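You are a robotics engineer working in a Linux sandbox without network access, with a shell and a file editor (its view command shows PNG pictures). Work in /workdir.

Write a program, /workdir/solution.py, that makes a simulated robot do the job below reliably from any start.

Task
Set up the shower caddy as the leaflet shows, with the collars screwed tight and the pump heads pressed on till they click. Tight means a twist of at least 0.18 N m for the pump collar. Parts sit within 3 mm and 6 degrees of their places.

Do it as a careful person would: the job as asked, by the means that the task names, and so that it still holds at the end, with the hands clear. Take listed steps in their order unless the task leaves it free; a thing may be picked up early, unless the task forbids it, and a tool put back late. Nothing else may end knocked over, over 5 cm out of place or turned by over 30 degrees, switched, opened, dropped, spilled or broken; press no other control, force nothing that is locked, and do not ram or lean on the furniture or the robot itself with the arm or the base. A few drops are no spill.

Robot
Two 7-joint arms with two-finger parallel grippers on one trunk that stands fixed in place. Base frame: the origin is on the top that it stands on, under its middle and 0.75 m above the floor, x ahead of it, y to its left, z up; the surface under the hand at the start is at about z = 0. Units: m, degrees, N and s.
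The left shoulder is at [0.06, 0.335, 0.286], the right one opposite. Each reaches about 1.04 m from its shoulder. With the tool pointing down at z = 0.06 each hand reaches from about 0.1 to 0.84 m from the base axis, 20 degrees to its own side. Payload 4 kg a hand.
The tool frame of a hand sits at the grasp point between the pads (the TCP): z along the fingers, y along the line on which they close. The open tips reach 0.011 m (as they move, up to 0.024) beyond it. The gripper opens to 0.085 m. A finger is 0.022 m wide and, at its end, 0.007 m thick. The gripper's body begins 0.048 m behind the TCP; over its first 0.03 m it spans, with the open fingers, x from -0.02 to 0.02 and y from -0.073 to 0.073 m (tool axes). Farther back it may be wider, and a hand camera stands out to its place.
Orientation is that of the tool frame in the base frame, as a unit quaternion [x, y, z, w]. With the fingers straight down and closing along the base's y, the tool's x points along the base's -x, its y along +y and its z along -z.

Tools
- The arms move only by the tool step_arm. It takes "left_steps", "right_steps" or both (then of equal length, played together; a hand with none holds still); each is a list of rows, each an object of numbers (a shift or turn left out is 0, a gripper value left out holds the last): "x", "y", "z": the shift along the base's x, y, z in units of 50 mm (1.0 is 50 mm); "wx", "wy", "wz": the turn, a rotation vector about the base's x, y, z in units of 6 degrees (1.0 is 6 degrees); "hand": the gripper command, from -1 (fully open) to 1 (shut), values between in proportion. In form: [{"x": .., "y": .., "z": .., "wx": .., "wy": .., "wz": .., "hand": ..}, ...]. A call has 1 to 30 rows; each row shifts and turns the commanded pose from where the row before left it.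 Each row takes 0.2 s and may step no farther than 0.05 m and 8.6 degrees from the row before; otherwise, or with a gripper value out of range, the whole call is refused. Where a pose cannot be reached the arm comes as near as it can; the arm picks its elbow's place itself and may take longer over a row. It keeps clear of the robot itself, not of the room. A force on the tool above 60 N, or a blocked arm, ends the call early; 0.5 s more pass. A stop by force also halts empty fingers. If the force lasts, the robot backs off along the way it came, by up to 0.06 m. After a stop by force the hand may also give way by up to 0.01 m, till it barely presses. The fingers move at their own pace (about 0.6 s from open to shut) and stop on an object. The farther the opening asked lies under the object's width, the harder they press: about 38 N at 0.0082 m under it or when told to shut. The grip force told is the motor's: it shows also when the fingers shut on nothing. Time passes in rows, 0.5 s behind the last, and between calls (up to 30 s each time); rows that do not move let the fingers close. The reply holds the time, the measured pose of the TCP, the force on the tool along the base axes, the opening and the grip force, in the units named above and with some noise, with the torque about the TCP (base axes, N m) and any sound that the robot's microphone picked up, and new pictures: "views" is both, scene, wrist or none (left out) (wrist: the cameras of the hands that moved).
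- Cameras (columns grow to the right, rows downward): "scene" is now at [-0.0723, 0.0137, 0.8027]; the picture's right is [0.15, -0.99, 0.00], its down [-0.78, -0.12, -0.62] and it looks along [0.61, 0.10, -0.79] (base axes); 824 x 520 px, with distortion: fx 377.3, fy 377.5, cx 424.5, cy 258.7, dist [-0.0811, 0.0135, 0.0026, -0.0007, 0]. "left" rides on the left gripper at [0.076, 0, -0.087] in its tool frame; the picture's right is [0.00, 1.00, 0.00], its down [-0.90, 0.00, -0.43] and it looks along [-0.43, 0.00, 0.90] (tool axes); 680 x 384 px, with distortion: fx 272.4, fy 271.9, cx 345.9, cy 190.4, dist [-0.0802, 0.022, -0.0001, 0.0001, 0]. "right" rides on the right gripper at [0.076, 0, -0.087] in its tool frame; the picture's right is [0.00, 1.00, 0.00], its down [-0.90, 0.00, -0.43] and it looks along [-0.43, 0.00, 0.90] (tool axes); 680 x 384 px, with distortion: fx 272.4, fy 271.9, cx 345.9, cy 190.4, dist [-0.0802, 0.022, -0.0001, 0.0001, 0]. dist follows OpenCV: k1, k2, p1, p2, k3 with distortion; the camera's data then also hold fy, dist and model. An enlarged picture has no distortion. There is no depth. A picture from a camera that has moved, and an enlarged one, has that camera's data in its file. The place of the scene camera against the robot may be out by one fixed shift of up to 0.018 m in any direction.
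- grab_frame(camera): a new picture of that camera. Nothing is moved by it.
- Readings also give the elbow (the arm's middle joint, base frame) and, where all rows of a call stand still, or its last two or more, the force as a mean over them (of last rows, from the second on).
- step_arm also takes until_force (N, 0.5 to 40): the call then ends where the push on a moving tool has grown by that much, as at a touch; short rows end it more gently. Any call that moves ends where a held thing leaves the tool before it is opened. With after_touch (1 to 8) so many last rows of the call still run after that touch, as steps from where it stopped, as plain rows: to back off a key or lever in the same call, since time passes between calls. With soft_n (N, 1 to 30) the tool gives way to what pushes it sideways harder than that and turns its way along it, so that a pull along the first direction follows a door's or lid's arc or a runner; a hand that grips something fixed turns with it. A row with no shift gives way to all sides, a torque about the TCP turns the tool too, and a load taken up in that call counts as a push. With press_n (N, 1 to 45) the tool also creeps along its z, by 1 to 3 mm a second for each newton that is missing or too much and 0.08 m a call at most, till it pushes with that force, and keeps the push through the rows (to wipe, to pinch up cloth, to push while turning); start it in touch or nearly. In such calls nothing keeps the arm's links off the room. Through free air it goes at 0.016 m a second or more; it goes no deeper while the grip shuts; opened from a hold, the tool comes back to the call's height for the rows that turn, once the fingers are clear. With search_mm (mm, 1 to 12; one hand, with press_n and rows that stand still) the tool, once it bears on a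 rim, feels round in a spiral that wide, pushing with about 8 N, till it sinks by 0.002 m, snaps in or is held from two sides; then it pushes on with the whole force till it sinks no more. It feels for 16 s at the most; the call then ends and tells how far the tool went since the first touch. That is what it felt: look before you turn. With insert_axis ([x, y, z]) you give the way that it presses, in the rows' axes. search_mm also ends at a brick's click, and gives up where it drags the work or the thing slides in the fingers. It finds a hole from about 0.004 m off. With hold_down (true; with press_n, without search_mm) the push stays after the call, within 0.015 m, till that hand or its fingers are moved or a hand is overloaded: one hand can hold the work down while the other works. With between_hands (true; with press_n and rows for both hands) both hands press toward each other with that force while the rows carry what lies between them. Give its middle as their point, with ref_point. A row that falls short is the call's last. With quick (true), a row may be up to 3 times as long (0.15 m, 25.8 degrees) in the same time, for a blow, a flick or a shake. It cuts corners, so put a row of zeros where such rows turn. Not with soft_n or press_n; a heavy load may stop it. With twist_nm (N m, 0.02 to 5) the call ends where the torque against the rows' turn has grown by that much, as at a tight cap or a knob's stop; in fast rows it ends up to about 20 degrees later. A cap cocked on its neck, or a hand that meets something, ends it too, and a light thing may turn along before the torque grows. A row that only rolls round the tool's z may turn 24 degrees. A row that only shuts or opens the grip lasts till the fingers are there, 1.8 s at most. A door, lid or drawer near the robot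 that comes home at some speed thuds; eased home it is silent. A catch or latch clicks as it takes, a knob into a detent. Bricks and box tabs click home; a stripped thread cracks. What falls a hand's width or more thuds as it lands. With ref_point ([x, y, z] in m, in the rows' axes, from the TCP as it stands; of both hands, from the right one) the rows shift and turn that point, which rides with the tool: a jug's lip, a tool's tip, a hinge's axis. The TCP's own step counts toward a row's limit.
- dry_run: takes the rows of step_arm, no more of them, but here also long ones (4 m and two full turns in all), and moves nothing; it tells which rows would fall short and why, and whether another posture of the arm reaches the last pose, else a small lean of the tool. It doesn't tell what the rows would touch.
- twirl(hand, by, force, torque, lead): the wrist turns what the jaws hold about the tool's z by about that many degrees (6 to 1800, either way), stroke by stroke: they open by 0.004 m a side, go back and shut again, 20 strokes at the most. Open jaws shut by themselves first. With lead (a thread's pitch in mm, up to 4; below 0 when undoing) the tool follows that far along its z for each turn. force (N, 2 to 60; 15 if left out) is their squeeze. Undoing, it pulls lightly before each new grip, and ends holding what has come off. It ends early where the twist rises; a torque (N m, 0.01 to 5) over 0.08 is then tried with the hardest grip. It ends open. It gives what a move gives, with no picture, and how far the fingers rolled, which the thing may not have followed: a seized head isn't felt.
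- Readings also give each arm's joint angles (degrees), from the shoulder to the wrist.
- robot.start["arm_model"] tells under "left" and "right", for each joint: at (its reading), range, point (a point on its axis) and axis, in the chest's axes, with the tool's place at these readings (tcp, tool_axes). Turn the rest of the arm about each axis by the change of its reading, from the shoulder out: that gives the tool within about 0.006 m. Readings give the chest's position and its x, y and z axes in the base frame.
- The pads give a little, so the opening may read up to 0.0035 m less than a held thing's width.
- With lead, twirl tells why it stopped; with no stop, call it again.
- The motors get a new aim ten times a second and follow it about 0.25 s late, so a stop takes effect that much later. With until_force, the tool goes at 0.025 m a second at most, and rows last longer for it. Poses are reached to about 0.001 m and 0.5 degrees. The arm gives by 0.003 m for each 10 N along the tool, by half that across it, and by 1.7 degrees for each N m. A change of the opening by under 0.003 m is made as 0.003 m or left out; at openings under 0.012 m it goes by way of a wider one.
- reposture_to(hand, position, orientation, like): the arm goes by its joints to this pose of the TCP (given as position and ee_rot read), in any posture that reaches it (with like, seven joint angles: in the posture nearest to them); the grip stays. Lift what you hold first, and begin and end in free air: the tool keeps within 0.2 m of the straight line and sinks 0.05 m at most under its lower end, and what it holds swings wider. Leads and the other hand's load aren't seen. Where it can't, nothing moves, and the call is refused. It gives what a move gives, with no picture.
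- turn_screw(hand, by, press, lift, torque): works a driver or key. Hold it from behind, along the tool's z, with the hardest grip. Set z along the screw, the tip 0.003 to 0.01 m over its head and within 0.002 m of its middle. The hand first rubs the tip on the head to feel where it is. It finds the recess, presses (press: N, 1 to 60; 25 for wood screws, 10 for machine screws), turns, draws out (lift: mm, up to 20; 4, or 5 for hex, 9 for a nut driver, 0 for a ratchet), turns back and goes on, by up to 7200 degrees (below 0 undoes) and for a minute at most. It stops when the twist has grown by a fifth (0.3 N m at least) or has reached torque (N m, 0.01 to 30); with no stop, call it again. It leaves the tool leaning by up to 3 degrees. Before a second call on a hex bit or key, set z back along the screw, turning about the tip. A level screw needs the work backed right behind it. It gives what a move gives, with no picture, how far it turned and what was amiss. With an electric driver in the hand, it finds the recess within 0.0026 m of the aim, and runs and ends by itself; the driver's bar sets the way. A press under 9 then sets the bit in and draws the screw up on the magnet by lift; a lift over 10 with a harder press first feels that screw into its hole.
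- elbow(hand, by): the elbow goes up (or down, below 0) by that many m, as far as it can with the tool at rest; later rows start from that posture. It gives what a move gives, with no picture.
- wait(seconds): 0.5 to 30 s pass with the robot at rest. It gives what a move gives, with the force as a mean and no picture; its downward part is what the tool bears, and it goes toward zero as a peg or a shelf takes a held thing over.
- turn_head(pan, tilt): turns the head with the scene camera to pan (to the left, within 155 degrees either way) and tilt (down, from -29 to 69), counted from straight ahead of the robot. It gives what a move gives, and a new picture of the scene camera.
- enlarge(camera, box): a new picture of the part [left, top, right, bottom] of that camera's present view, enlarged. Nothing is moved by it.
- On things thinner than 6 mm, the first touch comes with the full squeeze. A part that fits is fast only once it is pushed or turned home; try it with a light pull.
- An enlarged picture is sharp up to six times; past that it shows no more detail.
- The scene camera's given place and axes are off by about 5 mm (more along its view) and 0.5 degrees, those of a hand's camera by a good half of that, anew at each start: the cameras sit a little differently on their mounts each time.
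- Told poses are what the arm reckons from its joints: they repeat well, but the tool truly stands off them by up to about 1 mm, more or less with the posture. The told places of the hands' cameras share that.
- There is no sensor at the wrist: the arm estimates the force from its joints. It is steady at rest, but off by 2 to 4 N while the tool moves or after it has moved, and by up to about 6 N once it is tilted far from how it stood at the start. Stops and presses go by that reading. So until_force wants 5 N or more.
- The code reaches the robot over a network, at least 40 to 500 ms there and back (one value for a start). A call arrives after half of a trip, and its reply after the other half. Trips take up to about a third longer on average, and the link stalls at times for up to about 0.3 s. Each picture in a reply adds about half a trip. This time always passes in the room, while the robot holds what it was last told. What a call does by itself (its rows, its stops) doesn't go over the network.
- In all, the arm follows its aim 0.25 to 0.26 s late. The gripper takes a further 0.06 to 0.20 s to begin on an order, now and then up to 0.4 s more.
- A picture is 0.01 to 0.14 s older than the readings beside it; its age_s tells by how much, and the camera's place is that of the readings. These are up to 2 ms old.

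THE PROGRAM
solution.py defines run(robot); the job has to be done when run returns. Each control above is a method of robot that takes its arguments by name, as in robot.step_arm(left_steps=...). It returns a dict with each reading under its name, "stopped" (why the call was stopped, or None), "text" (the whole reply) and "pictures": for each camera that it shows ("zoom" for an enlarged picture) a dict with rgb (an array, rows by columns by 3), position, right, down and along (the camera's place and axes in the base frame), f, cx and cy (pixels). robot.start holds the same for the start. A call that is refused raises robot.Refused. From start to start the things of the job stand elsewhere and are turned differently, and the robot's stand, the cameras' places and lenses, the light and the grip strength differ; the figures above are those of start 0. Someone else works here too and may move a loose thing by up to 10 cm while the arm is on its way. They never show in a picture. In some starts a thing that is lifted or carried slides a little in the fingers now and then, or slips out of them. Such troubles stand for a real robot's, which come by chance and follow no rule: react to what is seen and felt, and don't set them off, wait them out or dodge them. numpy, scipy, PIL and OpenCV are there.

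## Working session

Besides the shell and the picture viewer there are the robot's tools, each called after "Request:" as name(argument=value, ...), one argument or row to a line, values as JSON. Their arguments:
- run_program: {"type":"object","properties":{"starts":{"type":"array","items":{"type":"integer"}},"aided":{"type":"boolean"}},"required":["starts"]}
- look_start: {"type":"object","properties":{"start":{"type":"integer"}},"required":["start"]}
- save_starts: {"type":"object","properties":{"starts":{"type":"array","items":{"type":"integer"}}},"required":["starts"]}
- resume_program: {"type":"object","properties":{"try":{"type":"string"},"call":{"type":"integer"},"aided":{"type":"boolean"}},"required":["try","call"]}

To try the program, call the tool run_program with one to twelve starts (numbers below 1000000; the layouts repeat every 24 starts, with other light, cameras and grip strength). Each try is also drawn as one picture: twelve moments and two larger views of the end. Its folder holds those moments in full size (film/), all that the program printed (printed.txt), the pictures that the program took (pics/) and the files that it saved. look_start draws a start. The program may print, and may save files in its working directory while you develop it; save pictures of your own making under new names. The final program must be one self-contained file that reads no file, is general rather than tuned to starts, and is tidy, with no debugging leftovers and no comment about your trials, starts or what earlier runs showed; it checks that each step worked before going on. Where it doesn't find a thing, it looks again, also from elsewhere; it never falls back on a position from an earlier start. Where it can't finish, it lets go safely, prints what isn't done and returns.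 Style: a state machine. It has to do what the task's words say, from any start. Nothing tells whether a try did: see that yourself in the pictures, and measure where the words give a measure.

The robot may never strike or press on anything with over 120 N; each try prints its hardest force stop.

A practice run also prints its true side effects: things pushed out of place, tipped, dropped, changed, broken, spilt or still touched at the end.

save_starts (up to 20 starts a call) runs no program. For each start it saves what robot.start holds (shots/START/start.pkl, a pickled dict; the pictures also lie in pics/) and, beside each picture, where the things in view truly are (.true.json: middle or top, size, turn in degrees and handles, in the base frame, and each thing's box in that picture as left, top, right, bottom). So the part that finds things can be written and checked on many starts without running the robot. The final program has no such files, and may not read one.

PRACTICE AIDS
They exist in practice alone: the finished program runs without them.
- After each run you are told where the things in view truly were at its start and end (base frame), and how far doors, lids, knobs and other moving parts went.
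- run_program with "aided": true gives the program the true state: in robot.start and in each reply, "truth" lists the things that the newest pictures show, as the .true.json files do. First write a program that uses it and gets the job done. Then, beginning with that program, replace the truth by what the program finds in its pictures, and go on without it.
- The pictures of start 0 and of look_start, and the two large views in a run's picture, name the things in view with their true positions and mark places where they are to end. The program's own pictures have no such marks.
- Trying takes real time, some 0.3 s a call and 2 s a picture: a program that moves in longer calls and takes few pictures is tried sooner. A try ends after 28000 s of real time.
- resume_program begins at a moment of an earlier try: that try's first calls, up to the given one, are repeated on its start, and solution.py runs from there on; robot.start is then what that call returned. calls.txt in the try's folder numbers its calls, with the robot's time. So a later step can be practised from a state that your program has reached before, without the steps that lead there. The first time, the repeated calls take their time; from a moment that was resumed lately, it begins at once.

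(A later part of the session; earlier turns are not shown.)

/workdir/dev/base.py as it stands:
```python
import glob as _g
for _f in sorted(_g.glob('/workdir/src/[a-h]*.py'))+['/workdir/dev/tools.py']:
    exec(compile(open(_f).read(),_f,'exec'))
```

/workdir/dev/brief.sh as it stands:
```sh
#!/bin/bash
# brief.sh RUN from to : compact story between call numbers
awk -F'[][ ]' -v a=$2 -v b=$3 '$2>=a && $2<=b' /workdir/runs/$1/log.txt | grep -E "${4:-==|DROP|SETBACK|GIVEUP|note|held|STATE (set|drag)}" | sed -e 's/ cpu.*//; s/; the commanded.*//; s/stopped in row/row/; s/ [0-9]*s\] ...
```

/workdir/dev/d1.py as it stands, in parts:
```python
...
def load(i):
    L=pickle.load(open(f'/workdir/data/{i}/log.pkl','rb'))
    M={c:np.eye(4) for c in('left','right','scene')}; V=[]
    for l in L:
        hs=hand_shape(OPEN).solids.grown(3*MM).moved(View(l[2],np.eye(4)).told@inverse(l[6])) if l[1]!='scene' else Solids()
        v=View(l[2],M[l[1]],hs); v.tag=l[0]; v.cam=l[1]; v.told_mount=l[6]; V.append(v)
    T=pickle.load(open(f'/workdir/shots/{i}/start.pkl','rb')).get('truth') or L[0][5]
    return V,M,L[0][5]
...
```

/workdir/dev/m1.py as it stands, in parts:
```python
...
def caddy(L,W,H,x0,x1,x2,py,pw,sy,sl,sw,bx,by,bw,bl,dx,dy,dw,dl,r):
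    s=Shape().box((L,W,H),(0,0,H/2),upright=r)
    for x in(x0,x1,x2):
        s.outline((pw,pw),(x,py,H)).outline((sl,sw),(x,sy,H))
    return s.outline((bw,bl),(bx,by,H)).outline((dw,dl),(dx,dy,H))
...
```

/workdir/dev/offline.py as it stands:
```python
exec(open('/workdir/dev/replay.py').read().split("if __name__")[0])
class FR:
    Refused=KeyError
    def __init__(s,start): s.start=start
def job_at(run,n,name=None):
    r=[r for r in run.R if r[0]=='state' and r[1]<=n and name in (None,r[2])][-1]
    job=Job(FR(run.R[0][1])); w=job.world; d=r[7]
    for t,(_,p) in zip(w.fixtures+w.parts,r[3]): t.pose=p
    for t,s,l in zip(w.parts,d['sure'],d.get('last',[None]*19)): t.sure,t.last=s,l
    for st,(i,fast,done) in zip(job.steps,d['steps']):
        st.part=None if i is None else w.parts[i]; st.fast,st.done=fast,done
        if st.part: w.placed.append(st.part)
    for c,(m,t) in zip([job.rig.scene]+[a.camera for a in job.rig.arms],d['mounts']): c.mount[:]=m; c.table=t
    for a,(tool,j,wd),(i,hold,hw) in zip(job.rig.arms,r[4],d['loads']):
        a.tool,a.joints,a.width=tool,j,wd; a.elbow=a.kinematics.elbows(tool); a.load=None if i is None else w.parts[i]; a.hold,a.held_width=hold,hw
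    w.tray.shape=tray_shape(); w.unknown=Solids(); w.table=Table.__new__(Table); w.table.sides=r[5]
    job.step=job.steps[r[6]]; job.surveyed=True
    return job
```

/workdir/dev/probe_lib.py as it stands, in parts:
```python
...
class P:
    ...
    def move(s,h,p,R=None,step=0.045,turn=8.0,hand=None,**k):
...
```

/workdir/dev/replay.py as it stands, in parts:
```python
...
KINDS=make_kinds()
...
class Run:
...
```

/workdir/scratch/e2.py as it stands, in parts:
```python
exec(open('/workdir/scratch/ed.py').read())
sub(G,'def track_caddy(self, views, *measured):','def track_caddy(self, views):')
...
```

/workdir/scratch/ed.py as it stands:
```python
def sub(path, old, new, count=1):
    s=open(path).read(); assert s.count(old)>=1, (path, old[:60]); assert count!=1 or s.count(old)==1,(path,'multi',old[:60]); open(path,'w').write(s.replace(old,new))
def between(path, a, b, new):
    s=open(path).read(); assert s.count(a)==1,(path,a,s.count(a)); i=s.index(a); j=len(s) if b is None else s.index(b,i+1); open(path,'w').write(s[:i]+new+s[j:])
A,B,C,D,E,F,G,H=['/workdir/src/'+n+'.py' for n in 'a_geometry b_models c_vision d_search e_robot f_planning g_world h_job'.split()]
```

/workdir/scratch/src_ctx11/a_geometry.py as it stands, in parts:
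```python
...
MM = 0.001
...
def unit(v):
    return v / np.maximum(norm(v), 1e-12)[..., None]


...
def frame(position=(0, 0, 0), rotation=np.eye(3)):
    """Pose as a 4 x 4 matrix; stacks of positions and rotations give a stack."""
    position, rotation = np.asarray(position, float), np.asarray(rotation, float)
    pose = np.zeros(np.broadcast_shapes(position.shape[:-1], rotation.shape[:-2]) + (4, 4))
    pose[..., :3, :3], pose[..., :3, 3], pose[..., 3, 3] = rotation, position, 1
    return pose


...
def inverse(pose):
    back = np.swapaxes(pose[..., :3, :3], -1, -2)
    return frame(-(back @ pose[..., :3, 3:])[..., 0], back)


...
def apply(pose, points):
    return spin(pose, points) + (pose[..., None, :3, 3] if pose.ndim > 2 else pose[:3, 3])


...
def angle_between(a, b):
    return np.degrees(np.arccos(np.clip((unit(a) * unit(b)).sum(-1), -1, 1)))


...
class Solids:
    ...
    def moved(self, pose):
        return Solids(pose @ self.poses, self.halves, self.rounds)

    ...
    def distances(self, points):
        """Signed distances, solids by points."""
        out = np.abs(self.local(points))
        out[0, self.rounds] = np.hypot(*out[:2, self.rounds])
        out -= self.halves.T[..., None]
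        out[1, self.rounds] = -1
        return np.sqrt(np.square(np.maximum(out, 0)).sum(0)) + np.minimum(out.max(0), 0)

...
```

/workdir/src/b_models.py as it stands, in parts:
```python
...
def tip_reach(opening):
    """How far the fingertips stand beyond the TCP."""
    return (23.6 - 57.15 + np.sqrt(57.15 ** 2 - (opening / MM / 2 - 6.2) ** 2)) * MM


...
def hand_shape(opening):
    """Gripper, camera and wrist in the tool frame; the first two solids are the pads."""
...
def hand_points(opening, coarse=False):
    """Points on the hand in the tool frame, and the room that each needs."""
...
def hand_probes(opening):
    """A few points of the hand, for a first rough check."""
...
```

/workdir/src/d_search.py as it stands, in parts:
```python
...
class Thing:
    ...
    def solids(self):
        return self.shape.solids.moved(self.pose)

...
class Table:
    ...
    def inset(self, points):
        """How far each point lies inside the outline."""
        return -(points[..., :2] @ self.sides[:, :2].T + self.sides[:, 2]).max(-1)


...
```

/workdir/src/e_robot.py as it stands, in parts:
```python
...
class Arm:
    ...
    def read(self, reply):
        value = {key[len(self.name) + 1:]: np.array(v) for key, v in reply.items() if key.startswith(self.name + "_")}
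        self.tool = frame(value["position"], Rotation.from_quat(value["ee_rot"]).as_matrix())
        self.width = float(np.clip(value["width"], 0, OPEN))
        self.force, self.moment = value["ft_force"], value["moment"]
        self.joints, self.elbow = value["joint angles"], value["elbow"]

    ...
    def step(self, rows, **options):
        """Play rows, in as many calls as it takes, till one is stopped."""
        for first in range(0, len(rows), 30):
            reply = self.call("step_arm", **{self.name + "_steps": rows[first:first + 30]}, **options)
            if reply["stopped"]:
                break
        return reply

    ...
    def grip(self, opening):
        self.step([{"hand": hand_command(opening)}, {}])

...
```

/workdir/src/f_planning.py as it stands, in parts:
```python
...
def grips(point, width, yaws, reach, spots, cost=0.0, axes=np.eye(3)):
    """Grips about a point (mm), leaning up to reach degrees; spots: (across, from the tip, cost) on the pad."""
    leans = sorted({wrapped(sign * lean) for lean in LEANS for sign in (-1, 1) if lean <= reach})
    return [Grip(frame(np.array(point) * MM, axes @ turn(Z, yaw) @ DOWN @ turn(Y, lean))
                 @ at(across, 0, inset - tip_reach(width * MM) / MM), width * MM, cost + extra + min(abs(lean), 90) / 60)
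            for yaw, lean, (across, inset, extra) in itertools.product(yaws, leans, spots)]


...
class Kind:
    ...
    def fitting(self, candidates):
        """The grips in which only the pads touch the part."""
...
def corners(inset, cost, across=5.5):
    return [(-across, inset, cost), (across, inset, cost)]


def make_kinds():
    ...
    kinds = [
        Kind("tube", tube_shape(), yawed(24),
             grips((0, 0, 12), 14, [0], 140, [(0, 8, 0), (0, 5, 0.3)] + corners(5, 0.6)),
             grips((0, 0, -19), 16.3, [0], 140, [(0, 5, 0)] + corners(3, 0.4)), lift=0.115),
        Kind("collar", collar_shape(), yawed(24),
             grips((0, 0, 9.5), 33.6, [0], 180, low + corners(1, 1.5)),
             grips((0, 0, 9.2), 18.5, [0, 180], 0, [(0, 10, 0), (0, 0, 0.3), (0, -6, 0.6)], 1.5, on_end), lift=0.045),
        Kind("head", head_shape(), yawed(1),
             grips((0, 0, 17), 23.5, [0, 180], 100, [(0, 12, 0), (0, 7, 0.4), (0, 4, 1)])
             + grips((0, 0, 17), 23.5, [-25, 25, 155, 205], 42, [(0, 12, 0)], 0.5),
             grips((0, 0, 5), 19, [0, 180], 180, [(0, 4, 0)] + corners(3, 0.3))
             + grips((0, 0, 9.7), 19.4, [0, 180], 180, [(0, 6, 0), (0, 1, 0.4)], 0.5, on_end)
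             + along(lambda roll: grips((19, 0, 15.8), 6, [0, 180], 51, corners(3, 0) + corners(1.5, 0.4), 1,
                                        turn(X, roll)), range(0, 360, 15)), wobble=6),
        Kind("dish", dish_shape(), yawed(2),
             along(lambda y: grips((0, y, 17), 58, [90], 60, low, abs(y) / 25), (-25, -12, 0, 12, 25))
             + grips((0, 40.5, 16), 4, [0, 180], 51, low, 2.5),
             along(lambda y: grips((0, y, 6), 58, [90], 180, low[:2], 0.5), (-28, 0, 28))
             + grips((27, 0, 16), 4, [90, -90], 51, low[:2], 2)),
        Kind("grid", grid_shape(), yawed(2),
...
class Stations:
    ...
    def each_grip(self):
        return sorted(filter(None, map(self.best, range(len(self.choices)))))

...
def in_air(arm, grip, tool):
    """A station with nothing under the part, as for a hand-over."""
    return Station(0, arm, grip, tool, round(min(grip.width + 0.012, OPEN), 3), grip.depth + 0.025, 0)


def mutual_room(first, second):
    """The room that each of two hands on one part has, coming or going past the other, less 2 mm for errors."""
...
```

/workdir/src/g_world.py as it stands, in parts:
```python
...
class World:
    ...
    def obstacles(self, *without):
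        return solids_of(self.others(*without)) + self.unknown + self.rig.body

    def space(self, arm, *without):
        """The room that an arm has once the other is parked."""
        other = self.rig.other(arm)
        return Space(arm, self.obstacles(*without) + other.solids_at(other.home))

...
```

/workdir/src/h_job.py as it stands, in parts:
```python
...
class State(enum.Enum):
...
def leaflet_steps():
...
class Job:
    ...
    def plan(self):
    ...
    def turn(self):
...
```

```bash
cd /workdir && export OMP_NUM_THREADS=1 OPENBLAS_NUM_THREADS=1 && cat > dev/t6.py <<'E'
# planner on randomly dropped parts: t6.py kindsubstring count [seed] [near]
exec(open('/workdir/dev/offline.py').read())
import sys,time,collections
names=['018_start2','018_start4','018_start8','018_start13','018_start18','018_start19','018_start22','020_start3']
runs={}
def rests(shape):
    h=ConvexHull(shape.hull); com=shape.skin[:,:3].T@shape.skin[:,6]/shape.skin[:,6].sum(); out=[]
    eq=np.unique(h.equations.round(3),axis=0)
    from scipy.spatial import Delaunay
    for e in eq:
        n=unit(e[:3]); d=shape.hull@n; foot=shape.hull[d>d.max()-0.3*MM]
        R=Rotation.align_vectors([[0,0,-1]],[n])[0].as_matrix()
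        try: ok=Delaunay((foot@R.T)[:,:2]).find_simplex((R@com)[:2])>=0
        except Exception: ok=False
        if ok: out.append((R,ConvexHull((foot@R.T)[:,:2]).volume**0.5/(d.max()-com@n)))
    return out
rng=np.random.default_rng(int(sys.argv[3]) if len(sys.argv)>3 else 0); near=float(sys.argv[4]) if len(sys.argv)>4 else 0.15
res=collections.Counter()
for key in sys.argv[1].split(','):
  for k in range(int(sys.argv[2])):
    name=names[rng.integers(len(names))]
    if name not in runs: r=Run.__new__(Run); r.R=[q for q in pickle.load(open(f'/workdir/runs/{name}/rec.pkl','rb')) if q[0] not in('view','sight')]; runs[name]=r
    run=runs[name]; steps=leaflet_steps()
    cands=[r for r in run.R if r[0]=='state' and r[2]=='plan' and key in steps[r[6]].kind.name and not any(l[0] is not None for l in r[7]['loads'])]
    r=cands[rng.integers(len(cands))]; job=job_at(run,r[1],'plan'); w=job.world
    same=[p for p in job.loose_parts if p.name==job.step.kind.name and p.sure]; part=same[0]
    for p in same[1:]: p.sure=False
    R=rests(part.shape); wt=np.array([x[1] for x in R]); j=rng.choice(len(R),p=wt/wt.sum()); around=w.obstacles(part)
    while True:
        pose=frame(rotation=turn(Z,rng.uniform(0,360))@R[j][0]); pose[:3,3]=w.caddy.middle+np.r_[rng.uniform(-0.3,0.3,2),0]
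        pose[2,3]-=apply(pose,part.shape.hull)[:,2].min(); cl=apply(pose,part.shape.cloud)
        gap=around.distances(cl).min()
        if gap>0.001 and w.caddy.solids.distances(cl).min()<near and w.table.inset(pose[:3,3])>0.05: break
    part.pose=pose; t=time.time()
    try:
        s=job.plan(); out='drag' if s is State.DRAG else 'pickup' if not job.move.leave else 'handover' if job.move.then else 'direct'
    except Setback as e: out='NONE'
    res[key,out]+=1
    if out not in('direct','handover') or time.time()-t>40: print(name,r[1],part.name,(pose[:3,3]*1000).round().tolist(),'up',pose[2,:3].round(2).tolist(),f'gap {gap*1000:.0f}',out,f'{time.time()-t:.0f}s',flush=True)
print(sorted(res.items()))
E
(timeout 550 python3 dev/t6.py head 24 > scratch/o1.txt 2>&1 &) ; timeout 550 python3 dev/t6.py tube,collar 16 > scratch/o2.txt 2>&1; cat scratch/o1.txt scratch/o2.txt
```

```text
018_start19 265 head [462.0, -256.0, 9.0] up [-0.26, 0.96, 0.12] gap 9 pickup 2s
020_start3 319 head [334.0, 79.0, 9.0] up [-0.26, 0.96, 0.13] gap 13 pickup 3s
018_start19 265 head [468.0, 122.0, 9.0] up [-0.26, 0.96, 0.13] gap 28 pickup 3s
018_start22 258 head [636.0, -262.0, 9.0] up [-0.26, 0.96, 0.13] gap 10 pickup 2s
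018_start8 259 head [459.0, -239.0, 9.0] up [-0.26, -0.96, 0.11] gap 7 drag 2s
020_start3 367 head [576.0, 4.0, 9.0] up [-0.26, 0.96, 0.11] gap 64 pickup 3s
018_start18 266 head [565.0, -123.0, 9.0] up [-0.26, -0.96, 0.12] gap 13 pickup 3s
018_start18 265 head [576.0, -98.0, 9.0] up [-0.26, 0.96, 0.13] gap 3 drag 3s
[(('head', 'direct'), 7), (('head', 'drag'), 2), (('head', 'handover'), 9), (('head', 'pickup'), 6)]
018_start8 99 tube [421.0, 140.0, 12.0] up [0.26, 0.96, 0.09] gap 3 NONE 5s
018_start2 175 collar [390.0, -214.0, 18.0] up [-0.0, 0.0, -1.0] gap 24 handover 40s
[(('collar', 'direct'), 10), (('collar', 'handover'), 6), (('tube', 'NONE'), 1), (('tube', 'direct'), 13), (('tube', 'handover'), 2)]
```

```bash
cd /workdir && export OMP_NUM_THREADS=1 OPENBLAS_NUM_THREADS=1 && python3 - <<'E'
exec(open('scratch/ed.py').read())
sub(F,"[0, 180], 100, [(0, 12, 0), (0, 7, 0.4), (0, 4, 1)])","[0, 180], 100, [(0, 12, 0), (0, 7, 0.4), (0, 4, 1)] + corners(6, 1.5, 6.5))")
E
timeout 550 python3 dev/t6.py head 24
```

```text
018_start19 265 head [462.0, -256.0, 9.0] up [-0.26, 0.96, 0.12] gap 9 pickup 3s
020_start3 319 head [334.0, 79.0, 9.0] up [-0.26, 0.96, 0.13] gap 13 pickup 4s
018_start19 265 head [468.0, 122.0, 9.0] up [-0.26, 0.96, 0.13] gap 28 pickup 4s
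018_start22 258 head [636.0, -262.0, 9.0] up [-0.26, 0.96, 0.13] gap 10 pickup 3s
018_start8 259 head [459.0, -239.0, 9.0] up [-0.26, -0.96, 0.11] gap 7 drag 3s
020_start3 367 head [576.0, 4.0, 9.0] up [-0.26, 0.96, 0.11] gap 64 pickup 3s
018_start18 266 head [565.0, -123.0, 9.0] up [-0.26, -0.96, 0.12] gap 13 pickup 3s
018_start18 265 head [576.0, -98.0, 9.0] up [-0.26, 0.96, 0.13] gap 3 drag 4s
[(('head', 'direct'), 7), (('head', 'drag'), 2), (('head', 'handover'), 9), (('head', 'pickup'), 6)]
```

```bash
cd /workdir && export OMP_NUM_THREADS=1 OPENBLAS_NUM_THREADS=1 && sed -n 171,192p src/b_models.py && cat > scratch/p2.py <<'E'
exec(open('/workdir/dev/offline.py').read())
import sys,time,collections
run=Run('020_start7'); n=459
job=job_at(run,n,'plan'); w=job.world; step=job.step; kind=step.kind; arms=job.rig.arms
part=[p for p in job.loose_parts if p.sure and p.name==kind.name][0]
takes=kind.takes(w.space(arms[0],part),part.pose).each_grip()
for t in takes:
    g=inverse(part.pose)@t.tool; give=in_air(arms[0],t.grip,g)
    sol=hand_shape(round(t.grip.width,3)).solids.moved(g)
    gaps=np.array([sol.distances(apply(r.tool,hand_probes(r.width))).min() for r in kind.grips])
    i=np.argsort(-gaps)[:6]
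    print(round(t.grip.width*1000,1),'tip',(apply(g,tip_reach(t.grip.width)*Z)*1000).round(1),'z',g[:3,2].round(2),'y',g[:3,1].round(2),'gaps',(gaps[i[:2]]*1000).round(1),'room',max(round(mutual_room(give,in_air(arms[1],kind.grips[j],kind.grips[j].tool)),2) for j in i))
E
python3 scratch/p2.py
```

```text
@functools.lru_cache(maxsize=None)
def hand_points(opening, coarse=False):
    """Points on the hand in the tool frame, and the room that each needs."""
    solids = hand_shape(opening).solids
    steps, needs = np.repeat([[3.7, 1], [5, 2.5], [7, 4.5], [9, 7.5], [15, 14]], [2, 4, 4, 6, 2], 0).T * MM
    points, owners = surface_points(solids, np.maximum(2 * steps, 0.014) if coarse else steps)
    corner = np.maximum(np.abs(points[:, [0, 2]] - (0, tip_reach(opening) - 0.019)) - (0.006, 0.014), 0)
    keep = (owners > 1) | (norm(corner) < 5.3 * MM) | coarse
    keep &= solids.grown(-MM).distances(points).min(0) > 0
    return points[keep], needs[owners[keep]]


def hand_probes(opening):
    """A few points of the hand, for a first rough check."""
    half, tip = opening / 2 + 0.004, tip_reach(opening)
    corners = [(0.011, half, tip), (0.011, half, tip - 0.02), (0.014, half + 0.022, tip - 0.05), (0.02, 0.02, -0.048),
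               (0.014, 0.06, -0.075), (0.03, 0.045, -0.08)]
    mirrored = np.array(corners)[:, None] * np.array(list(itertools.product((-1, 1), (-1, 1), [1])))
    return np.vstack([mirrored.reshape(-1, 3), (0.097, 0, -0.084), (0.062, 0, -0.084), (-0.052, 0, -0.085)])


6.0 tip [24.7  0.6 15.9] z [ 0.36 -0.9  -0.24] y [ 0.    0.26 -0.97] gaps [3.7 3.7] room 0
6.0 tip [24.6  0.9 16. ] z [ 0.42 -0.88 -0.23] y [ 0.    0.26 -0.97] gaps [2.9 2.9] room 0
6.0 tip [24.7  0.6 15.8] z [ 0.36 -0.93  0.  ] y [ 0. -0. -1.] gaps [3.1 3.1] room 0
6.0 tip [25.2  0.5 15.9] z [ 0.54 -0.81 -0.22] y [ 0.    0.26 -0.97] gaps [2.5 2.5] room 0
6.0 tip [24.6  1.  15.8] z [ 0.42 -0.91  0.  ] y [ 0. -0. -1.] gaps [2.8 2.8] room 0
6.0 tip [24.4  1.7 16.2] z [ 0.54 -0.81 -0.22] y [ 0.    0.26 -0.97] gaps [2.5 2.5] room 0
6.0 tip [25.2  0.5 15.8] z [ 0.54 -0.84  0.  ] y [ 0. -0. -1.] gaps [2.8 2.8] room 0
6.0 tip [24.4  1.7 15.8] z [ 0.54 -0.84  0.  ] y [ 0. -0. -1.] gaps [2.8 2.8] room 0
19.4 tip [ 1.5 -5.8  9.7] z [ 0.24 -0.97  0.  ] y [ 0. -0. -1.] gaps [4.2 4.2] room 0
19.4 tip [ 0.5 -0.9  9.7] z [ 0.47 -0.88 -0.  ] y [ 0. -0. -1.] gaps [3.6 3.6] room 0
19.4 tip [ 0.2 -1.   9.7] z [ 0.24 -0.97  0.  ] y [ 0. -0. -1.] gaps [4.2 4.2] room 0
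6.0 tip [25.2  0.5 15.8] z [ 0.54 -0.84 -0.  ] y [-0.  0.  1.] gaps [2.8 2.8] room 0
6.0 tip [24.4  1.7 15.8] z [ 0.54 -0.84 -0.  ] y [-0.  0.  1.] gaps [2.8 2.8] room 0
19.4 tip [ 0.  -1.   9.7] z [ 0. -1.  0.] y [ 0. -0. -1.] gaps [3.6 3.6] room 0
19.4 tip [ 0.  -6.   9.7] z [ 0. -1.  0.] y [ 0. -0. -1.] gaps [3.6 3.6] room 0
19.4 tip [ 0.5 -0.9  9.7] z [ 0.47 -0.88 -0.  ] y [-0.  0.  1.] gaps [3.6 3.6] room 0
19.4 tip [ 2.8 -5.3  9.7] z [ 0.47 -0.88 -0.  ] y [ 0. -0. -1.] gaps [3.6 3.6] room 0
19.4 tip [ 0.6 -0.8  9.7] z [ 0.64 -0.77 -0.  ] y [ 0. -0. -1.] gaps [4.8 4.8] room 0
6.0 tip [24.6  1.  15.8] z [ 0.42 -0.91 -0.  ] y [-0.  0.  1.] gaps [2.8 2.8] room 0
19.4 tip [ 2.8 -5.3  9.7] z [ 0.47 -0.88 -0.  ] y [-0.  0.  1.] gaps [3.6 3.6] room 0
19.4 tip [ 0.6 -0.8  9.7] z [ 0.64 -0.77 -0.  ] y [-0.  0.  1.] gaps [4.8 4.8] room 0
6.0 tip [24.7  0.2 15.9] z [ 0.29 -0.83 -0.48] y [ 0.    0.5  -0.87] gaps [5.1 5.1] room 0
6.0 tip [24.7  0.5 16.1] z [ 0.36 -0.81 -0.47] y [ 0.    0.5  -0.87] gaps [3.2 3.2] room 0
6.0 tip [24.6  0.8 16.3] z [ 0.42 -0.78 -0.45] y [ 0.    0.5  -0.87] gaps [2.7 2.7] room 0
6.0 tip [24.6  0.9 15.6] z [ 0.42 -0.88  0.23] y [ 0.   -0.26 -0.97] gaps [3. 3.] room 0
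6.0 tip [24.7  0.6 15.8] z [ 0.36 -0.93 -0.  ] y [-0.  0.  1.] gaps [3.1 3.1] room 0
6.0 tip [24.7  0.2 15.9] z [ 0.29 -0.83 -0.48] y [-0.   -0.5   0.87] gaps [5.1 5.1] room 0
```

```bash
cd /workdir && export OMP_NUM_THREADS=1 OPENBLAS_NUM_THREADS=1 && cat > scratch/p2.py <<'E'
exec(open('/workdir/dev/offline.py').read())
kind=KINDS['head']; on_end=turn(X,90)
givers=kind.fitting(grips((0,0,9.7),19.4,[0],180,[(0,1,0),(0,-3,0),(0,-5,0)]+corners(-3,0)+corners(0,0),0.5,on_end))
recv=kind.fitting(grips((0,0,17),23.5,[0,180],100,[(0,12,0),(0,4,0)]+corners(6,1.5,6.5)+corners(3,1.5,6.5))+grips((0,0,17),23.5,[-25,25,155,205],70,[(0,4,0)]+corners(6,1.5,6.5)))
up=unit(np.array([-0.26,0.96,0.12]))
for t in givers:
    g=t.tool; lean=angle_between(-g[:3,2],up)
    if lean>75: continue
    pts,needs=hand_points(0.028); low=(apply(g,pts)@up+0.0092-0.6*needs).min()
    give=in_air(None,t,g); sol=hand_shape(round(t.width,3)).solids.moved(g)
    gaps=np.array([sol.distances(apply(r.tool,hand_probes(r.width))).min() for r in recv])
    i=np.argsort(-gaps)[:20]; rooms=[mutual_room(give,in_air(None,recv[j],recv[j].tool)) for j in i]; b=recv[i[np.argmax(rooms)]]
    if max(rooms)>0: print('tip',(apply(g,tip_reach(t.width)*Z)*1000).round(1),'z',g[:3,2].round(2),f'lean {lean:.0f} low {low*1000:.1f} gap {gaps[i[np.argmax(rooms)]]*1000:.1f} room {max(rooms):.2f} recv z',b.tool[:3,2].round(2),(apply(b.tool,tip_reach(b.width)*Z)*1000).round(1))
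E
python3 scratch/p2.py
```

```text
tip [ 6.1 -1.2  9.7] z [-0.64 -0.77  0.  ] lean 55 low -2.3 gap 6.8 room 1.75 recv z [ 0.38  0.18 -0.91] [-3.  -1.4  8.8]
tip [-5.  -0.   9.7] z [ 1.  0. -0.] lean 75 low -60.5 gap 7.8 room 0.74 recv z [-0.98  0.    0.17] [-1.8  0.  23.9]
tip [-3.   5.5  9.7] z [ 1.  0. -0.] lean 75 low -55.8 gap 6.8 room 1.75 recv z [-0.38  0.18 -0.91] [ 3.  -1.4  8.8]
tip [-3.  -5.5  9.7] z [ 1.  0. -0.] lean 75 low -66.3 gap 6.8 room 1.75 recv z [-0.38 -0.18 -0.91] [3.  1.4 8.8]
tip [-4.7 -4.1  9.7] z [ 0.94 -0.34  0.  ] lean 55 low -16.8 gap 7.8 room 2.60 recv z [-0.98  0.    0.17] [-1.8  0.  23.9]
tip [-5.3 -3.3  9.7] z [ 0.87 -0.5   0.  ] lean 45 low 0.6 gap 8.8 room 1.67 recv z [-0.98  0.    0.17] [-1.8  0.  23.9]
tip [-2.7 -4.8  9.7] z [ 0.87 -0.5   0.  ] lean 45 low -1.5 gap 7.7 room 1.67 recv z [-0.98  0.    0.17] [-1.8  0.  23.9]
tip [-6.1 -1.2  9.7] z [ 0.64 -0.77  0.  ] lean 26 low 5.0 gap 6.8 room 1.75 recv z [-0.38  0.18 -0.91] [ 3.  -1.4  8.8]
```

```bash
cd /workdir && export OMP_NUM_THREADS=1 OPENBLAS_NUM_THREADS=1 && python3 - <<'E'
exec(open('scratch/ed.py').read())
sub(F,"[0, 180], 100, [(0, 12, 0), (0, 7, 0.4), (0, 4, 1)] + corners(6, 1.5, 6.5))","[0, 180], 100, [(0, 12, 0), (0, 7, 0.4), (0, 4, 1)])")
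sub(F,"[-25, 25, 155, 205], 42, [(0, 12, 0)], 0.5)","[-25, 25, 155, 205], 42, [(0, 12, 0)] + corners(6, 1.5, 6.5), 0.5)")
sub(F,"[(0, 6, 0), (0, 1, 0.4)], 0.5, on_end)","[(0, 6, 0), (0, 1, 0.4)] + corners(-2.5, 1), 0.5, on_end)")
E
(timeout 550 python3 dev/t6.py head 30 > scratch/o1.txt 2>&1 &) ; timeout 550 python3 dev/t6.py plate,dish,grid,soap,brush,bottle 10 > scratch/o2.txt 2>&1; cat scratch/o1.txt scratch/o2.txt
```

```text
018_start22 258 head [636.0, -262.0, 9.0] up [-0.26, 0.96, 0.13] gap 10 pickup 3s
018_start8 259 head [459.0, -239.0, 9.0] up [-0.26, -0.96, 0.11] gap 7 pickup 3s
018_start18 265 head [576.0, -98.0, 9.0] up [-0.26, 0.96, 0.13] gap 3 drag 4s
018_start4 263 head [531.0, -283.0, 19.0] up [-0.0, 0.0, -1.0] gap 3 NONE 2s
[(('head', 'NONE'), 1), (('head', 'direct'), 8), (('head', 'drag'), 1), (('head', 'handover'), 18), (('head', 'pickup'), 2)]
018_start22 351 purple plate [543.0, -237.0, 25.0] up [-1.0, 0.0, 0.0] gap 27 NONE 14s
018_start4 351 purple plate [400.0, 62.0, 2.0] up [0.0, -1.0, 0.0] gap 12 pickup 3s
018_start19 366 dish [353.0, -40.0, 29.0] up [-1.0, 0.0, 0.0] gap 27 NONE 9s
018_start13 344 dish [215.0, -334.0, 22.0] up [-0.0, 0.0, -1.0] gap 6 drag 7s
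018_start2 49 teal bottle [243.0, -297.0, 24.0] up [1.0, 0.0, 0.0] gap 6 drag 5s
[(('bottle', 'direct'), 9), (('bottle', 'drag'), 1), (('brush', 'direct'), 3), (('brush', 'handover'), 7), (('dish', 'NONE'), 1), (('dish', 'direct'), 2), (('dish', 'drag'), 1), (('dish', 'handover'), 6), (('grid', 'direct'), 3), (('grid', 'handover'), 7), (('plate', 'NONE'), 1), (('plate', 'handover'), 8), (('plate', 'pickup'), 1), (('soap', 'direct'), 8), (('soap', 'handover'), 2)]
```

```bash
cd /workdir && dev/brief.sh 020_start7 700 830 "==|SETBACK|note|held|STATE|feel|grip|sight (soap|brush|grid)|SOUGHT" 190 | head -60
```

```text
[700] feel met=False tool [584.3,-143.1,74.5] y52.1 t179.4 part [584.8,-143.7,47.5] y-37.9 t0.3 F[1.9,-1.7,-0.1]
[701] feel met=True tool [584.8,-143.5,68.0] y51.6 t179.6 part [585.5,-143.9,41.0] y-38.4 t0.4 F[1.2,-0.3,-1.0]
[704] grip 0.074 w=0.0747
[707] sight grid #[706,707] d[-2.0,-1.4,-0.6] r[0.2,-0.5,-1.5] p0.67 (0.66:1.3/0.68:0.6) c0.54 TRUE[-2.8,-2.3,1.1] t0 y140.0
[707] == soap right cost 0.3 lean 0 w 44 from [548.4,-275.9,10.4] y-143.6 t0.0
[710] sight soap #[709,710] d[-1.5,-1.2,0.3] r[0.4,0.1,-0.3] p0.59 (0.65:1.2/0.49:1.0) c0.75 TRUE[0.1,0.2,1.3] t0 y-144.0
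[711] feel met=False tool [547.3,-277.3,35.6] y-53.7 t179.7 part F[0.6,0.0,-0.6]
[712] grip 0 w=0.0439
[716] held soap #[715,716] firm p0.58 loose p0.68 [1.7,-0.0,-3.2] [0.3,3.6,-0.5] SLID (0.64:1.0/0.66:0.6) TRUE[-0.4,-0.1,-0.9] t0 y-39.0
[716] SETBACK soap in align : it has slid too far in the fingers
[716] STATE recover
[717] grip 0 w=0.0439
[717] == soap right cost 1.1 lean 3 w 44 THEN left cost 1.1 lean 0 w 70 from [585.9,-143.4,67.2] y-38.0 t3.5
[719] STATE offer
[721] held soap #[720,721] firm p0.57 loose p0.80 [-2.7,1.0,2.4] [-0.9,-3.3,0.6] SLID (0.79:0.9/0.73:0.8) TRUE[-1.2,-1.0,0.0] t89 y0.0
[724] sight soap #[723,724] d[0.1,-0.3,-0.2] r[0.9,-0.1,-0.5] p0.80 (0.81:1.0/0.73:0.8) c0.36 TRUE[-1.2,-0.6,0.4] t89 y0.0
[725] feel met=False tool [577.7,75.8,263.9] y176.3 t90.7 part F[-5.0,1.3,1.6]
[726] grip 0 w=0.0699
[727] grip 0.056 w=0.0568
[733] held soap #[732,733] firm p0.67 loose p0.79 [-0.0,0.1,-1.8] [0.1,2.3,0.0] SLID (0.76:1.0/0.72:0.5) TRUE[-0.8,0.1,-0.8] t178 y142.0
[736] held soap #[735,736] firm p0.76 loose p0.78 [-0.5,0.4,-0.6] [0.3,1.9,0.2] firm (0.73:1.0/0.72:0.5) TRUE[-0.7,0.2,-1.1] t176 y141.0
[737] feel met=False tool [581.6,-146.8,78.4] y-38.9 t177.5 part [582.2,-147.6,81.6] y141.1 t179.8 F[-0.7,-1.1,0.0]
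[738] feel met=False tool [582.2,-147.6,73.1] y-39.4 t178.2 part [582.8,-148.4,76.4] y140.6 t179.3 F[-0.7,-2.3,5.5]
[739] grip 0.085 w=0.0848
[742] sight soap #[741,742] d[0.5,-0.2,-0.3] r[-1.0,-1.7,-0.2] p0.76 (0.74:1.2/0.72:1.1) c0.78 TRUE[-0.0,-1.4,0.3] t180 y141.0
[742] == brush right cost 1.9 lean 33 w 32 from [612.1,333.4,9.4] y39.9 t0.0
[745] feel met=False tool [578.1,-143.6,169.9] y-39.5 t178.6 part F[-1.0,-1.4,-1.6]
[749] sight brush #[748,749] d[-2.1,-0.2,-0.0] r[0.2,-0.1,13.0] p0.59 (0.23:0.4/0.71:1.0) c0.27 TRUE[-3.0,-2.1,0.6] t0 y-143.0
[750] feel met=False tool [606.1,327.3,93.9] y52.6 t146.8 part F[1.0,-3.6,-0.9]
[751] grip 0 w=0.0328
[755] held brush #[754,755] firm p0.37 loose p0.45 [-3.8,1.7,12.4] [0.8,-7.9,0.6] SLID (0.42:0.4/0.43:0.7) TRUE[7.4,-9.4,14.1] t1 y-55.0
[758] held brush #[757,758] firm p0.38 loose p0.45 [-3.8,-1.8,5.1] [1.6,0.7,-0.1] SLID (0.56:0.3/0.40:1.3) TRUE[9.1,-10.3,18.4] t8 y-55.0
[761] held brush #[760,761] firm p0.36 loose p0.42 [-4.3,-0.5,2.0] [-0.3,-2.4,-0.1] firm (0.44:0.3/0.33:1.3) TRUE[9.2,-10.0,18.1] t7 y-55.0
[762] feel met=False tool [551.4,-108.8,134.4] y141.5 t139.6 part [535.8,-91.4,33.6] y140.9 t0.2 F[-2.1,-1.5,-3.3]
[763] feel met=True tool [551.9,-108.0,112.0] y141.5 t139.6 part [536.3,-90.6,11.2] y140.9 t0.2 F[-1.8,-1.1,-0.9]
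[764] grip 0.048 w=0.0484
[767] sight brush #[766,767] d[-0.4,1.4,0.6] r[0.9,-0.7,0.5] p0.37 (0.32:0.8/0.40:1.1) c-0.54 UNFIT
[775] note brush [487.8,-71.4,19.6] y100.7 t86.3 p0.44 c-0.47 s0.33
[776] SETBACK brush in check : it does not sit in its place
[776] STATE recover
[776] STATE take_stock
[780] sight grid #[778,779,780] d[-0.1,-0.2,-0.3] r[-0.2,-0.5,-0.5] p0.66 (0.65:0.4/0.00:0.0/0.64:0.4) c-0.03 TRUE[-1.5,-0.4,0.8] t0 y140.0
[780] sight soap #[778,779,780] d[-0.5,-0.8,-0.1] r[0.1,-0.2,-0.0] p0.36 (0.35:1.2/0.00:0.0/0.35:1.2) c0.22 TRUE[7.9,-4.8,0.1] t180 y122.0
[782] note brush [542.8,-108.7,30.9] y-113.6 t11.8 p0.65 c-0.25 s0.09
[785] note brush [558.9,-93.9,12.0] y128.0 t56.9 p0.58 c-0.11 s0.30
[790] note brush [529.2,-88.1,31.8] y-82.5 t83.5 p0.45 c-0.52 s0.31
[794] note brush [569.7,-113.3,8.7] y-39.0 t13.2 p0.45 c-0.01 s0.41
[798] note brush [563.8,-113.7,10.4] y-39.9 t16.1 p0.44 c-0.03 s0.40
[802] note brush [543.6,-95.7,24.3] y140.4 t36.9 p0.67 c0.09 s1.00 TRUE[-1.0,-0.5,0.5] t37 y-40.0
[812] note brush [543.4,-95.6,24.7] y-41.6 t36.7 p0.64 c0.06 s0.85 TRUE[-0.8,-0.7,0.0] t37 y-40.0
[812] SOUGHT brush True 77s
[821] note tube [389.0,35.7,31.1] y-129.4 t179.8 p0.25 c-0.18 s-0.27
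[822] SETBACK tube in check : it does not sit in its place
[822] STATE recover
[822] STATE take_stock
[826] sight grid #[824,825,826] d[-0.3,-0.2,-0.4] r[-0.4,-0.2,-0.4] p0.74 (0.72:0.3/0.00:0.0/0.72:0.3) c0.18 TRUE[-1.4,-0.5,0.9] t0 y140.0
[826] sight soap #[824,825,826] d[-0.4,-0.8,-0.1] r[0.3,-0.3,-0.3] p0.36 (0.35:0.8/0.00:0.0/0.34:0.8) c0.60 TRUE[7.8,-4.8,0.1] t180 y122.0
[826] sight brush #[824,825,826] d[0.0,-0.2,0.1] r[0.0,-3.6,1.8] p0.75 (0.73:1.5/0.00:0.0/0.73:1.5) c-0.17 TRUE[0.9,-1.0,-1.2] t37 y-40.0
[828] note tube [350.0,42.7,99.3] y-152.1 t12.6 p0.37 c0.30 s1.24
```

```bash
cd /workdir && export OMP_NUM_THREADS=1 OPENBLAS_NUM_THREADS=1 && tail -c 700 dev/replay.py; python3 dev/replay.py 020_start7 748 749 754 755; grep -n "def brush_shape" -A5 src/b_models.py; grep -h "sight brush\|held brush" runs/018_*/log.txt runs/020_start{0,1,3,5,15,17}/log.txt | cut -c1-170 | head -50
```

```text
p,True) for n,p in L if p is not None]
def overlay(run,n):
    v=run.view(n); im=v.rgb[...,::-1].copy()
    for r in run.sights(n): draw(v,[(SH[r[2]],r[4])],solids_of(things(r[5])),im=im)
    return im
def show(ims,labels,cols=3,w=520):
    sheet([cv2.resize(i,None,fx=min(w/i.shape[1],w*0.72/i.shape[0]),fy=min(w/i.shape[1],w*0.72/i.shape[0]),interpolation=cv2.INTER_AREA) for i in ims],cols,'/workdir/scratch/o.png',1,labels)
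if __name__=='__main__' and 'replay' in sys.argv[0]:
    ims=[];lab=[]
    for a in sys.argv[1:]:
        if '_' in a: run=Run(a)
        else: ims.append(overlay(run,int(a))); lab.append(a)
    show(ims,lab,3 if len(ims)>4 else 2,520 if len(ims)>4 else 680); print('ok')
ok
74:def brush_shape():
75-    shape = Shape("timber", 2).box((11, 32, 88), (0, 0, 44), 1.5, 1.5)
76-    shape.skin = shape.skin[(shape.skin[:, 3] == 0) | (np.abs(shape.skin[:, 2] - 44 * MM) > 39 * MM)]
77-    return shape.box((21.5, 25.5, 75.5), (0, 0, 44), drawn=False)
78-
79-
[403 1066s]   sight brush #[402, 403] d[-1.2, 1.7, -0.1] r[0.3, 0.6, 3.2] p0.68 (0.67:1.3/0.61:0.3) c0.69 TRUE[1.5, -0.9, 0.7] t0 y-68.0
[409 1079s]   held brush #[408, 409] firm p0.58 loose p0.81 [3.9, -0.8, -1.7] [0.5, 1.9, 1.3] SLID (0.81:0.9/0.74:0.5) TRUE[-0.5, 0.0, -0.9] t1 y0.0
[412 1082s]   held brush #[411, 412] firm p0.78 loose p0.79 [-0.8, -0.5, 0.3] [0.5, -0.3, 1.0] firm (0.77:0.9/0.70:0.4) TRUE[-0.1, -0.2, -1.2] t2 y2.0
[418 1090s]   sight brush #[417, 418] d[0.8, -0.6, 0.8] r[0.1, -0.9, -0.5] p0.77 (0.74:1.0/0.75:0.5) c0.04 TRUE[-0.0, 0.7, -0.8] t0 y2.0
[432 1063s]   sight brush #[431, 432] d[0.3, 0.8, 0.1] r[0.1, 0.2, -1.8] p0.64 (0.37:0.9/0.79:1.5) c0.66 TRUE[0.7, -1.4, 0.5] t0 y45.0
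[438 1076s]   held brush #[437, 438] firm p0.58 loose p0.65 [-0.2, 1.2, -0.5] [-1.2, 0.6, 0.3] SLID (0.68:0.8/0.57:0.6) TRUE[0.5, 0.1, -0.2] t1 y73.0
[444 1084s]   sight brush #[443, 444] d[-0.2, -1.1, 0.5] r[-1.3, 0.3, 0.4] p0.65 (0.73:1.0/0.44:0.5) c0.28 TRUE[0.5, -0.0, -0.5] t0 y73.0
[419 1212s]   sight brush #[418, 419] d[0.3, -0.3, 0.2] r[-0.5, 0.4, -1.7] p0.57 (0.59:1.3/0.54:1.1) c0.38 TRUE[-0.0, -0.1, 0.4] t0 y96.0
[425 1224s]   held brush #[424, 425] firm p0.49 loose p0.66 [-3.8, 0.7, 3.2] [0.2, 1.0, 0.2] SLID (0.68:1.0/0.57:0.6) TRUE[-3.0, 2.1, 4.6] t1 y136.0
[428 1227s]   held brush #[427, 428] firm p0.63 loose p0.64 [-0.1, -0.1, 2.1] [0.2, 0.9, -0.2] firm (0.68:1.0/0.49:0.5) TRUE[-3.5, 1.7, 3.1] t1 y137.0
[435 1242s]   sight brush #[434, 435] d[0.1, -1.1, 0.2] r[-0.7, -0.1, -0.4] p0.65 (0.64:1.0/0.63:0.9) c-0.04 TRUE[-0.6, 0.5, -0.2] t0 y136.0
[451 1171s]   sight brush #[450, 451] d[-1.8, 0.1, 0.8] r[0.1, 0.3, -1.1] p0.75 (0.68:1.3/0.78:1.7) c0.45 TRUE[0.3, -0.6, -0.3] t0 y178.0
[458 1186s]   held brush #[457, 458] firm p0.60 loose p0.71 [-5.3, -0.6, 4.5] [-1.3, 0.6, 0.4] SLID (0.79:1.0/0.48:0.5) TRUE[-5.0, 2.5, 3.5] t1 y-1.0
[461 1189s]   held brush #[460, 461] firm p0.70 loose p0.70 [-0.0, 0.2, -0.1] [0.0, -0.2, 0.1] firm (0.78:1.0/0.47:0.5) TRUE[-5.2, 2.4, 3.4] t0 y-1.0
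[468 1207s]   sight brush #[467, 468] d[-0.8, -0.5, 0.9] r[0.4, 0.8, 0.3] p0.72 (0.82:1.0/0.46:0.5) c0.10 TRUE[0.6, 0.5, -0.9] t0 y0.0
[431 1086s]   sight brush #[430, 431] d[-0.2, -0.4, 0.3] r[0.1, 0.4, 0.5] p0.68 (0.66:1.3/0.67:1.4) c0.34 TRUE[0.8, -1.1, 0.4] t0 y60.0
[449 1121s]   sight brush #[448, 449] d[-0.0, 0.1, -0.0] r[0.0, -0.2, 0.0] p0.77 (0.76:1.4/0.75:1.6) c-0.28 TRUE[0.4, -0.9, 0.7] t90 y26.0
[455 1134s]   held brush #[454, 455] firm p0.61 loose p0.71 [0.7, -0.5, 1.0] [0.9, 0.4, 0.6] SLID (0.69:0.6/0.69:1.0) TRUE[-0.8, 0.1, 2.8] t137 y-79.0
[458 1138s]   sight brush #[457, 458] d[-0.3, 2.6, 1.6] r[1.9, -0.3, 0.7] p0.64 (0.63:1.3/0.62:1.0) c0.46 TRUE[0.1, -2.3, 0.3] t137 y-79.0
[467 1160s]   held brush #[466, 467] firm p0.41 loose p0.63 [-4.4, 0.6, 1.2] [-0.4, -3.4, -1.7] SLID (0.63:1.0/0.60:0.8) TRUE[0.7, -0.7, -2.4] t177 y18.0
[470 1162s]   held brush #[469, 470] firm p0.67 loose p0.68 [-0.2, 0.5, 0.9] [0.2, 0.6, -1.6] firm (0.68:1.0/0.62:0.9) TRUE[1.1, -1.1, -1.8] t180 y17.0
[476 1170s]   sight brush #[475, 476] d[0.2, -0.1, 0.6] r[0.3, -0.1, 1.7] p0.70 (0.71:1.0/0.66:1.1) c0.07 TRUE[0.5, -0.7, -0.6] t180 y17.0
[452 1120s]   sight brush #[451, 452] d[-0.4, 0.3, 0.4] r[0.0, -0.3, 1.5] p0.62 (0.68:1.3/0.53:1.3) c0.56 TRUE[-0.6, 0.9, 0.2] t0 y132.0
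[458 1134s]   held brush #[457, 458] firm p0.65 loose p0.67 [-0.4, -0.0, -1.0] [0.4, -0.3, 0.2] firm (0.70:0.9/0.53:0.6) TRUE[-0.9, 1.4, 0.4] t0 y-83.0
[464 1143s]   sight brush #[463, 464] d[-0.6, -0.9, 0.6] r[-0.6, 0.4, -1.3] p0.70 (0.74:1.0/0.57:0.6) c0.37 TRUE[-0.2, 1.1, -0.6] t0 y-83.0
[452 1202s]   sight brush #[451, 452] d[-0.1, -0.0, 0.3] r[-0.1, -0.3, 0.8] p0.68 (0.72:1.1/0.61:1.3) c0.16 TRUE[1.9, -0.4, 0.3] t0 y-22.0
[458 1216s]   held brush #[457, 458] firm p0.55 loose p0.66 [-0.1, -1.5, -1.6] [1.3, -1.4, 0.4] SLID (0.68:0.8/0.57:0.5) TRUE[0.7, 0.5, -1.4] t1 y90.0
[461 1218s]   held brush #[460, 461] firm p0.65 loose p0.64 [0.9, -0.2, 0.7] [0.1, 1.4, -0.0] firm (0.68:0.8/0.53:0.5) TRUE[1.1, 0.5, -1.6] t2 y90.0
[467 1226s]   sight brush #[466, 467] d[-0.9, -2.4, -0.7] r[-0.9, 0.4, -4.7] p0.57 (0.59:1.0/0.50:0.5) c0.22 TRUE[2.3, 2.3, 0.7] t0 y90.0
[89 200s]   sight brush #[87, 88, 89] d[0.2, -0.0, 0.1] r[-0.2, 0.1, 0.4] p0.62 (0.00:0.0/0.62:1.2/0.00:0.0) c0.45 TRUE[0.1, 0.1, 0.6] t0 y132.0
[108 243s]   sight brush #[106, 107, 108] d[0.2, -0.0, 0.1] r[-0.2, 0.1, 0.4] p0.63 (0.00:0.0/0.63:1.2/0.00:0.0) c0.45 TRUE[0.1, 0.1, 0.6] t0 y132.0
[195 413s]   sight brush #[193, 194, 195] d[0.2, -0.0, 0.1] r[-0.2, 0.1, 0.4] p0.63 (0.00:0.0/0.63:1.2/0.00:0.0) c0.45 TRUE[0.1, 0.1, 0.6] t0 y132.0
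[208 438s]   sight brush #[206, 207, 208] d[0.2, -0.1, 0.1] r[-0.2, 0.1, 0.3] p0.63 (0.00:0.0/0.63:1.2/0.00:0.0) c0.48 TRUE[0.0, 0.1, 0.6] t0 y132.0
[286 679s]   sight brush #[284, 285, 286] d[0.2, 0.1, 0.1] r[-0.2, 0.1, 0.5] p0.63 (0.00:0.0/0.63:1.2/0.00:0.0) c0.46 TRUE[0.1, 0.1, 0.6] t0 y132.0
[389 975s]   sight brush #[387, 388, 389] d[0.2, -0.1, 0.1] r[-0.2, 0.1, 0.3] p0.63 (0.00:0.0/0.63:1.2/0.00:0.0) c0.50 TRUE[0.0, 0.2, 0.6] t0 y132.0
[412 1023s]   sight brush #[410, 411, 412] d[0.2, -0.0, 0.1] r[-0.2, 0.1, 0.3] p0.63 (0.00:0.0/0.63:1.2/0.00:0.0) c0.50 TRUE[0.0, 0.1, 0.6] t0 y132.0
[433 1055s]   sight brush #[431, 432, 433] d[0.2, -0.0, 0.1] r[-0.2, 0.2, 0.3] p0.63 (0.00:0.0/0.63:1.2/0.00:0.0) c0.49 TRUE[0.1, 0.1, 0.6] t0 y132.0
[500 1195s]   sight brush #[498, 499, 500] d[0.2, -0.0, 0.1] r[-0.2, 0.1, 0.4] p0.62 (0.00:0.0/0.62:1.2/0.00:0.0) c0.52 TRUE[0.0, 0.2, 0.6] t0 y132.0
[593 1374s]   sight brush #[591, 592, 593] d[0.2, -0.0, 0.1] r[-0.2, 0.1, 0.2] p0.62 (0.00:0.0/0.62:1.2/0.00:0.0) c0.51 TRUE[0.0, 0.2, 0.6] t0 y132.0
[660 1504s]   sight brush #[658, 659, 660] d[0.1, 0.0, 0.1] r[-0.2, 0.2, 0.4] p0.62 (0.00:0.0/0.62:1.2/0.00:0.0) c0.50 TRUE[0.1, 0.1, 0.6] t0 y132.0
[725 1642s]   sight brush #[723, 724, 725] d[0.2, -0.0, 0.1] r[-0.2, 0.1, 0.3] p0.62 (0.00:0.0/0.62:1.2/0.00:0.0) c0.50 TRUE[0.0, 0.1, 0.6] t0 y132.0
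[845 1907s]   sight brush #[843, 844, 845] d[0.2, -0.0, 0.1] r[-0.2, 0.1, 0.2] p0.63 (0.00:0.0/0.63:1.2/0.00:0.0) c0.48 TRUE[0.0, 0.2, 0.6] t0 y132.0
[972 2185s]   sight brush #[970, 971, 972] d[0.2, -0.1, 0.1] r[-0.2, 0.1, 0.3] p0.62 (0.00:0.0/0.62:1.2/0.00:0.0) c0.50 TRUE[0.0, 0.2, 0.6] t0 y132.0
[1084 2436s]   sight brush #[1082, 1083, 1084] d[0.2, -0.0, 0.1] r[-0.2, 0.1, 0.4] p0.62 (0.00:0.0/0.62:1.2/0.00:0.0) c0.51 TRUE[0.0, 0.2, 0.6] t0 y132.0
[1132 2530s]   sight brush #[1130, 1131, 1132] d[0.2, -0.0, 0.1] r[-0.2, 0.1, 0.3] p0.63 (0.00:0.0/0.63:1.2/0.00:0.0) c0.47 TRUE[0.1, 0.2, 0.6] t0 y132.0
[1145 2554s]   sight brush #[1143, 1144, 1145] d[0.2, -0.1, 0.1] r[-0.2, 0.1, 0.3] p0.62 (0.00:0.0/0.62:1.2/0.00:0.0) c0.48 TRUE[0.0, 0.2, 0.6] t0 y132.0
[1164 2593s]   sight brush #[1162, 1163, 1164] d[0.2, -0.0, 0.1] r[-0.2, 0.1, 0.3] p0.62 (0.00:0.0/0.62:1.2/0.00:0.0) c0.52 TRUE[0.0, 0.2, 0.6] t0 y132.0
[1183 2634s]   sight brush #[1181, 1182, 1183] d[0.2, -0.0, 0.1] r[-0.2, 0.1, 0.3] p0.62 (0.00:0.0/0.62:1.2/0.00:0.0) c0.50 TRUE[0.0, 0.2, 0.6] t0 y132.0
[1202 2673s]   sight brush #[1200, 1201, 1202] d[0.2, -0.1, 0.1] r[-0.2, 0.1, 0.3] p0.62 (0.00:0.0/0.62:1.2/0.00:0.0) c0.50 TRUE[0.0, 0.2, 0.6] t0 y132.0
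[1221 2710s]   sight brush #[1219, 1220, 1221] d[0.2, -0.0, 0.1] r[-0.2, 0.1, 0.3] p0.62 (0.00:0.0/0.62:1.2/0.00:0.0) c0.50 TRUE[0.1, 0.2, 0.6] t0 y132.0
```

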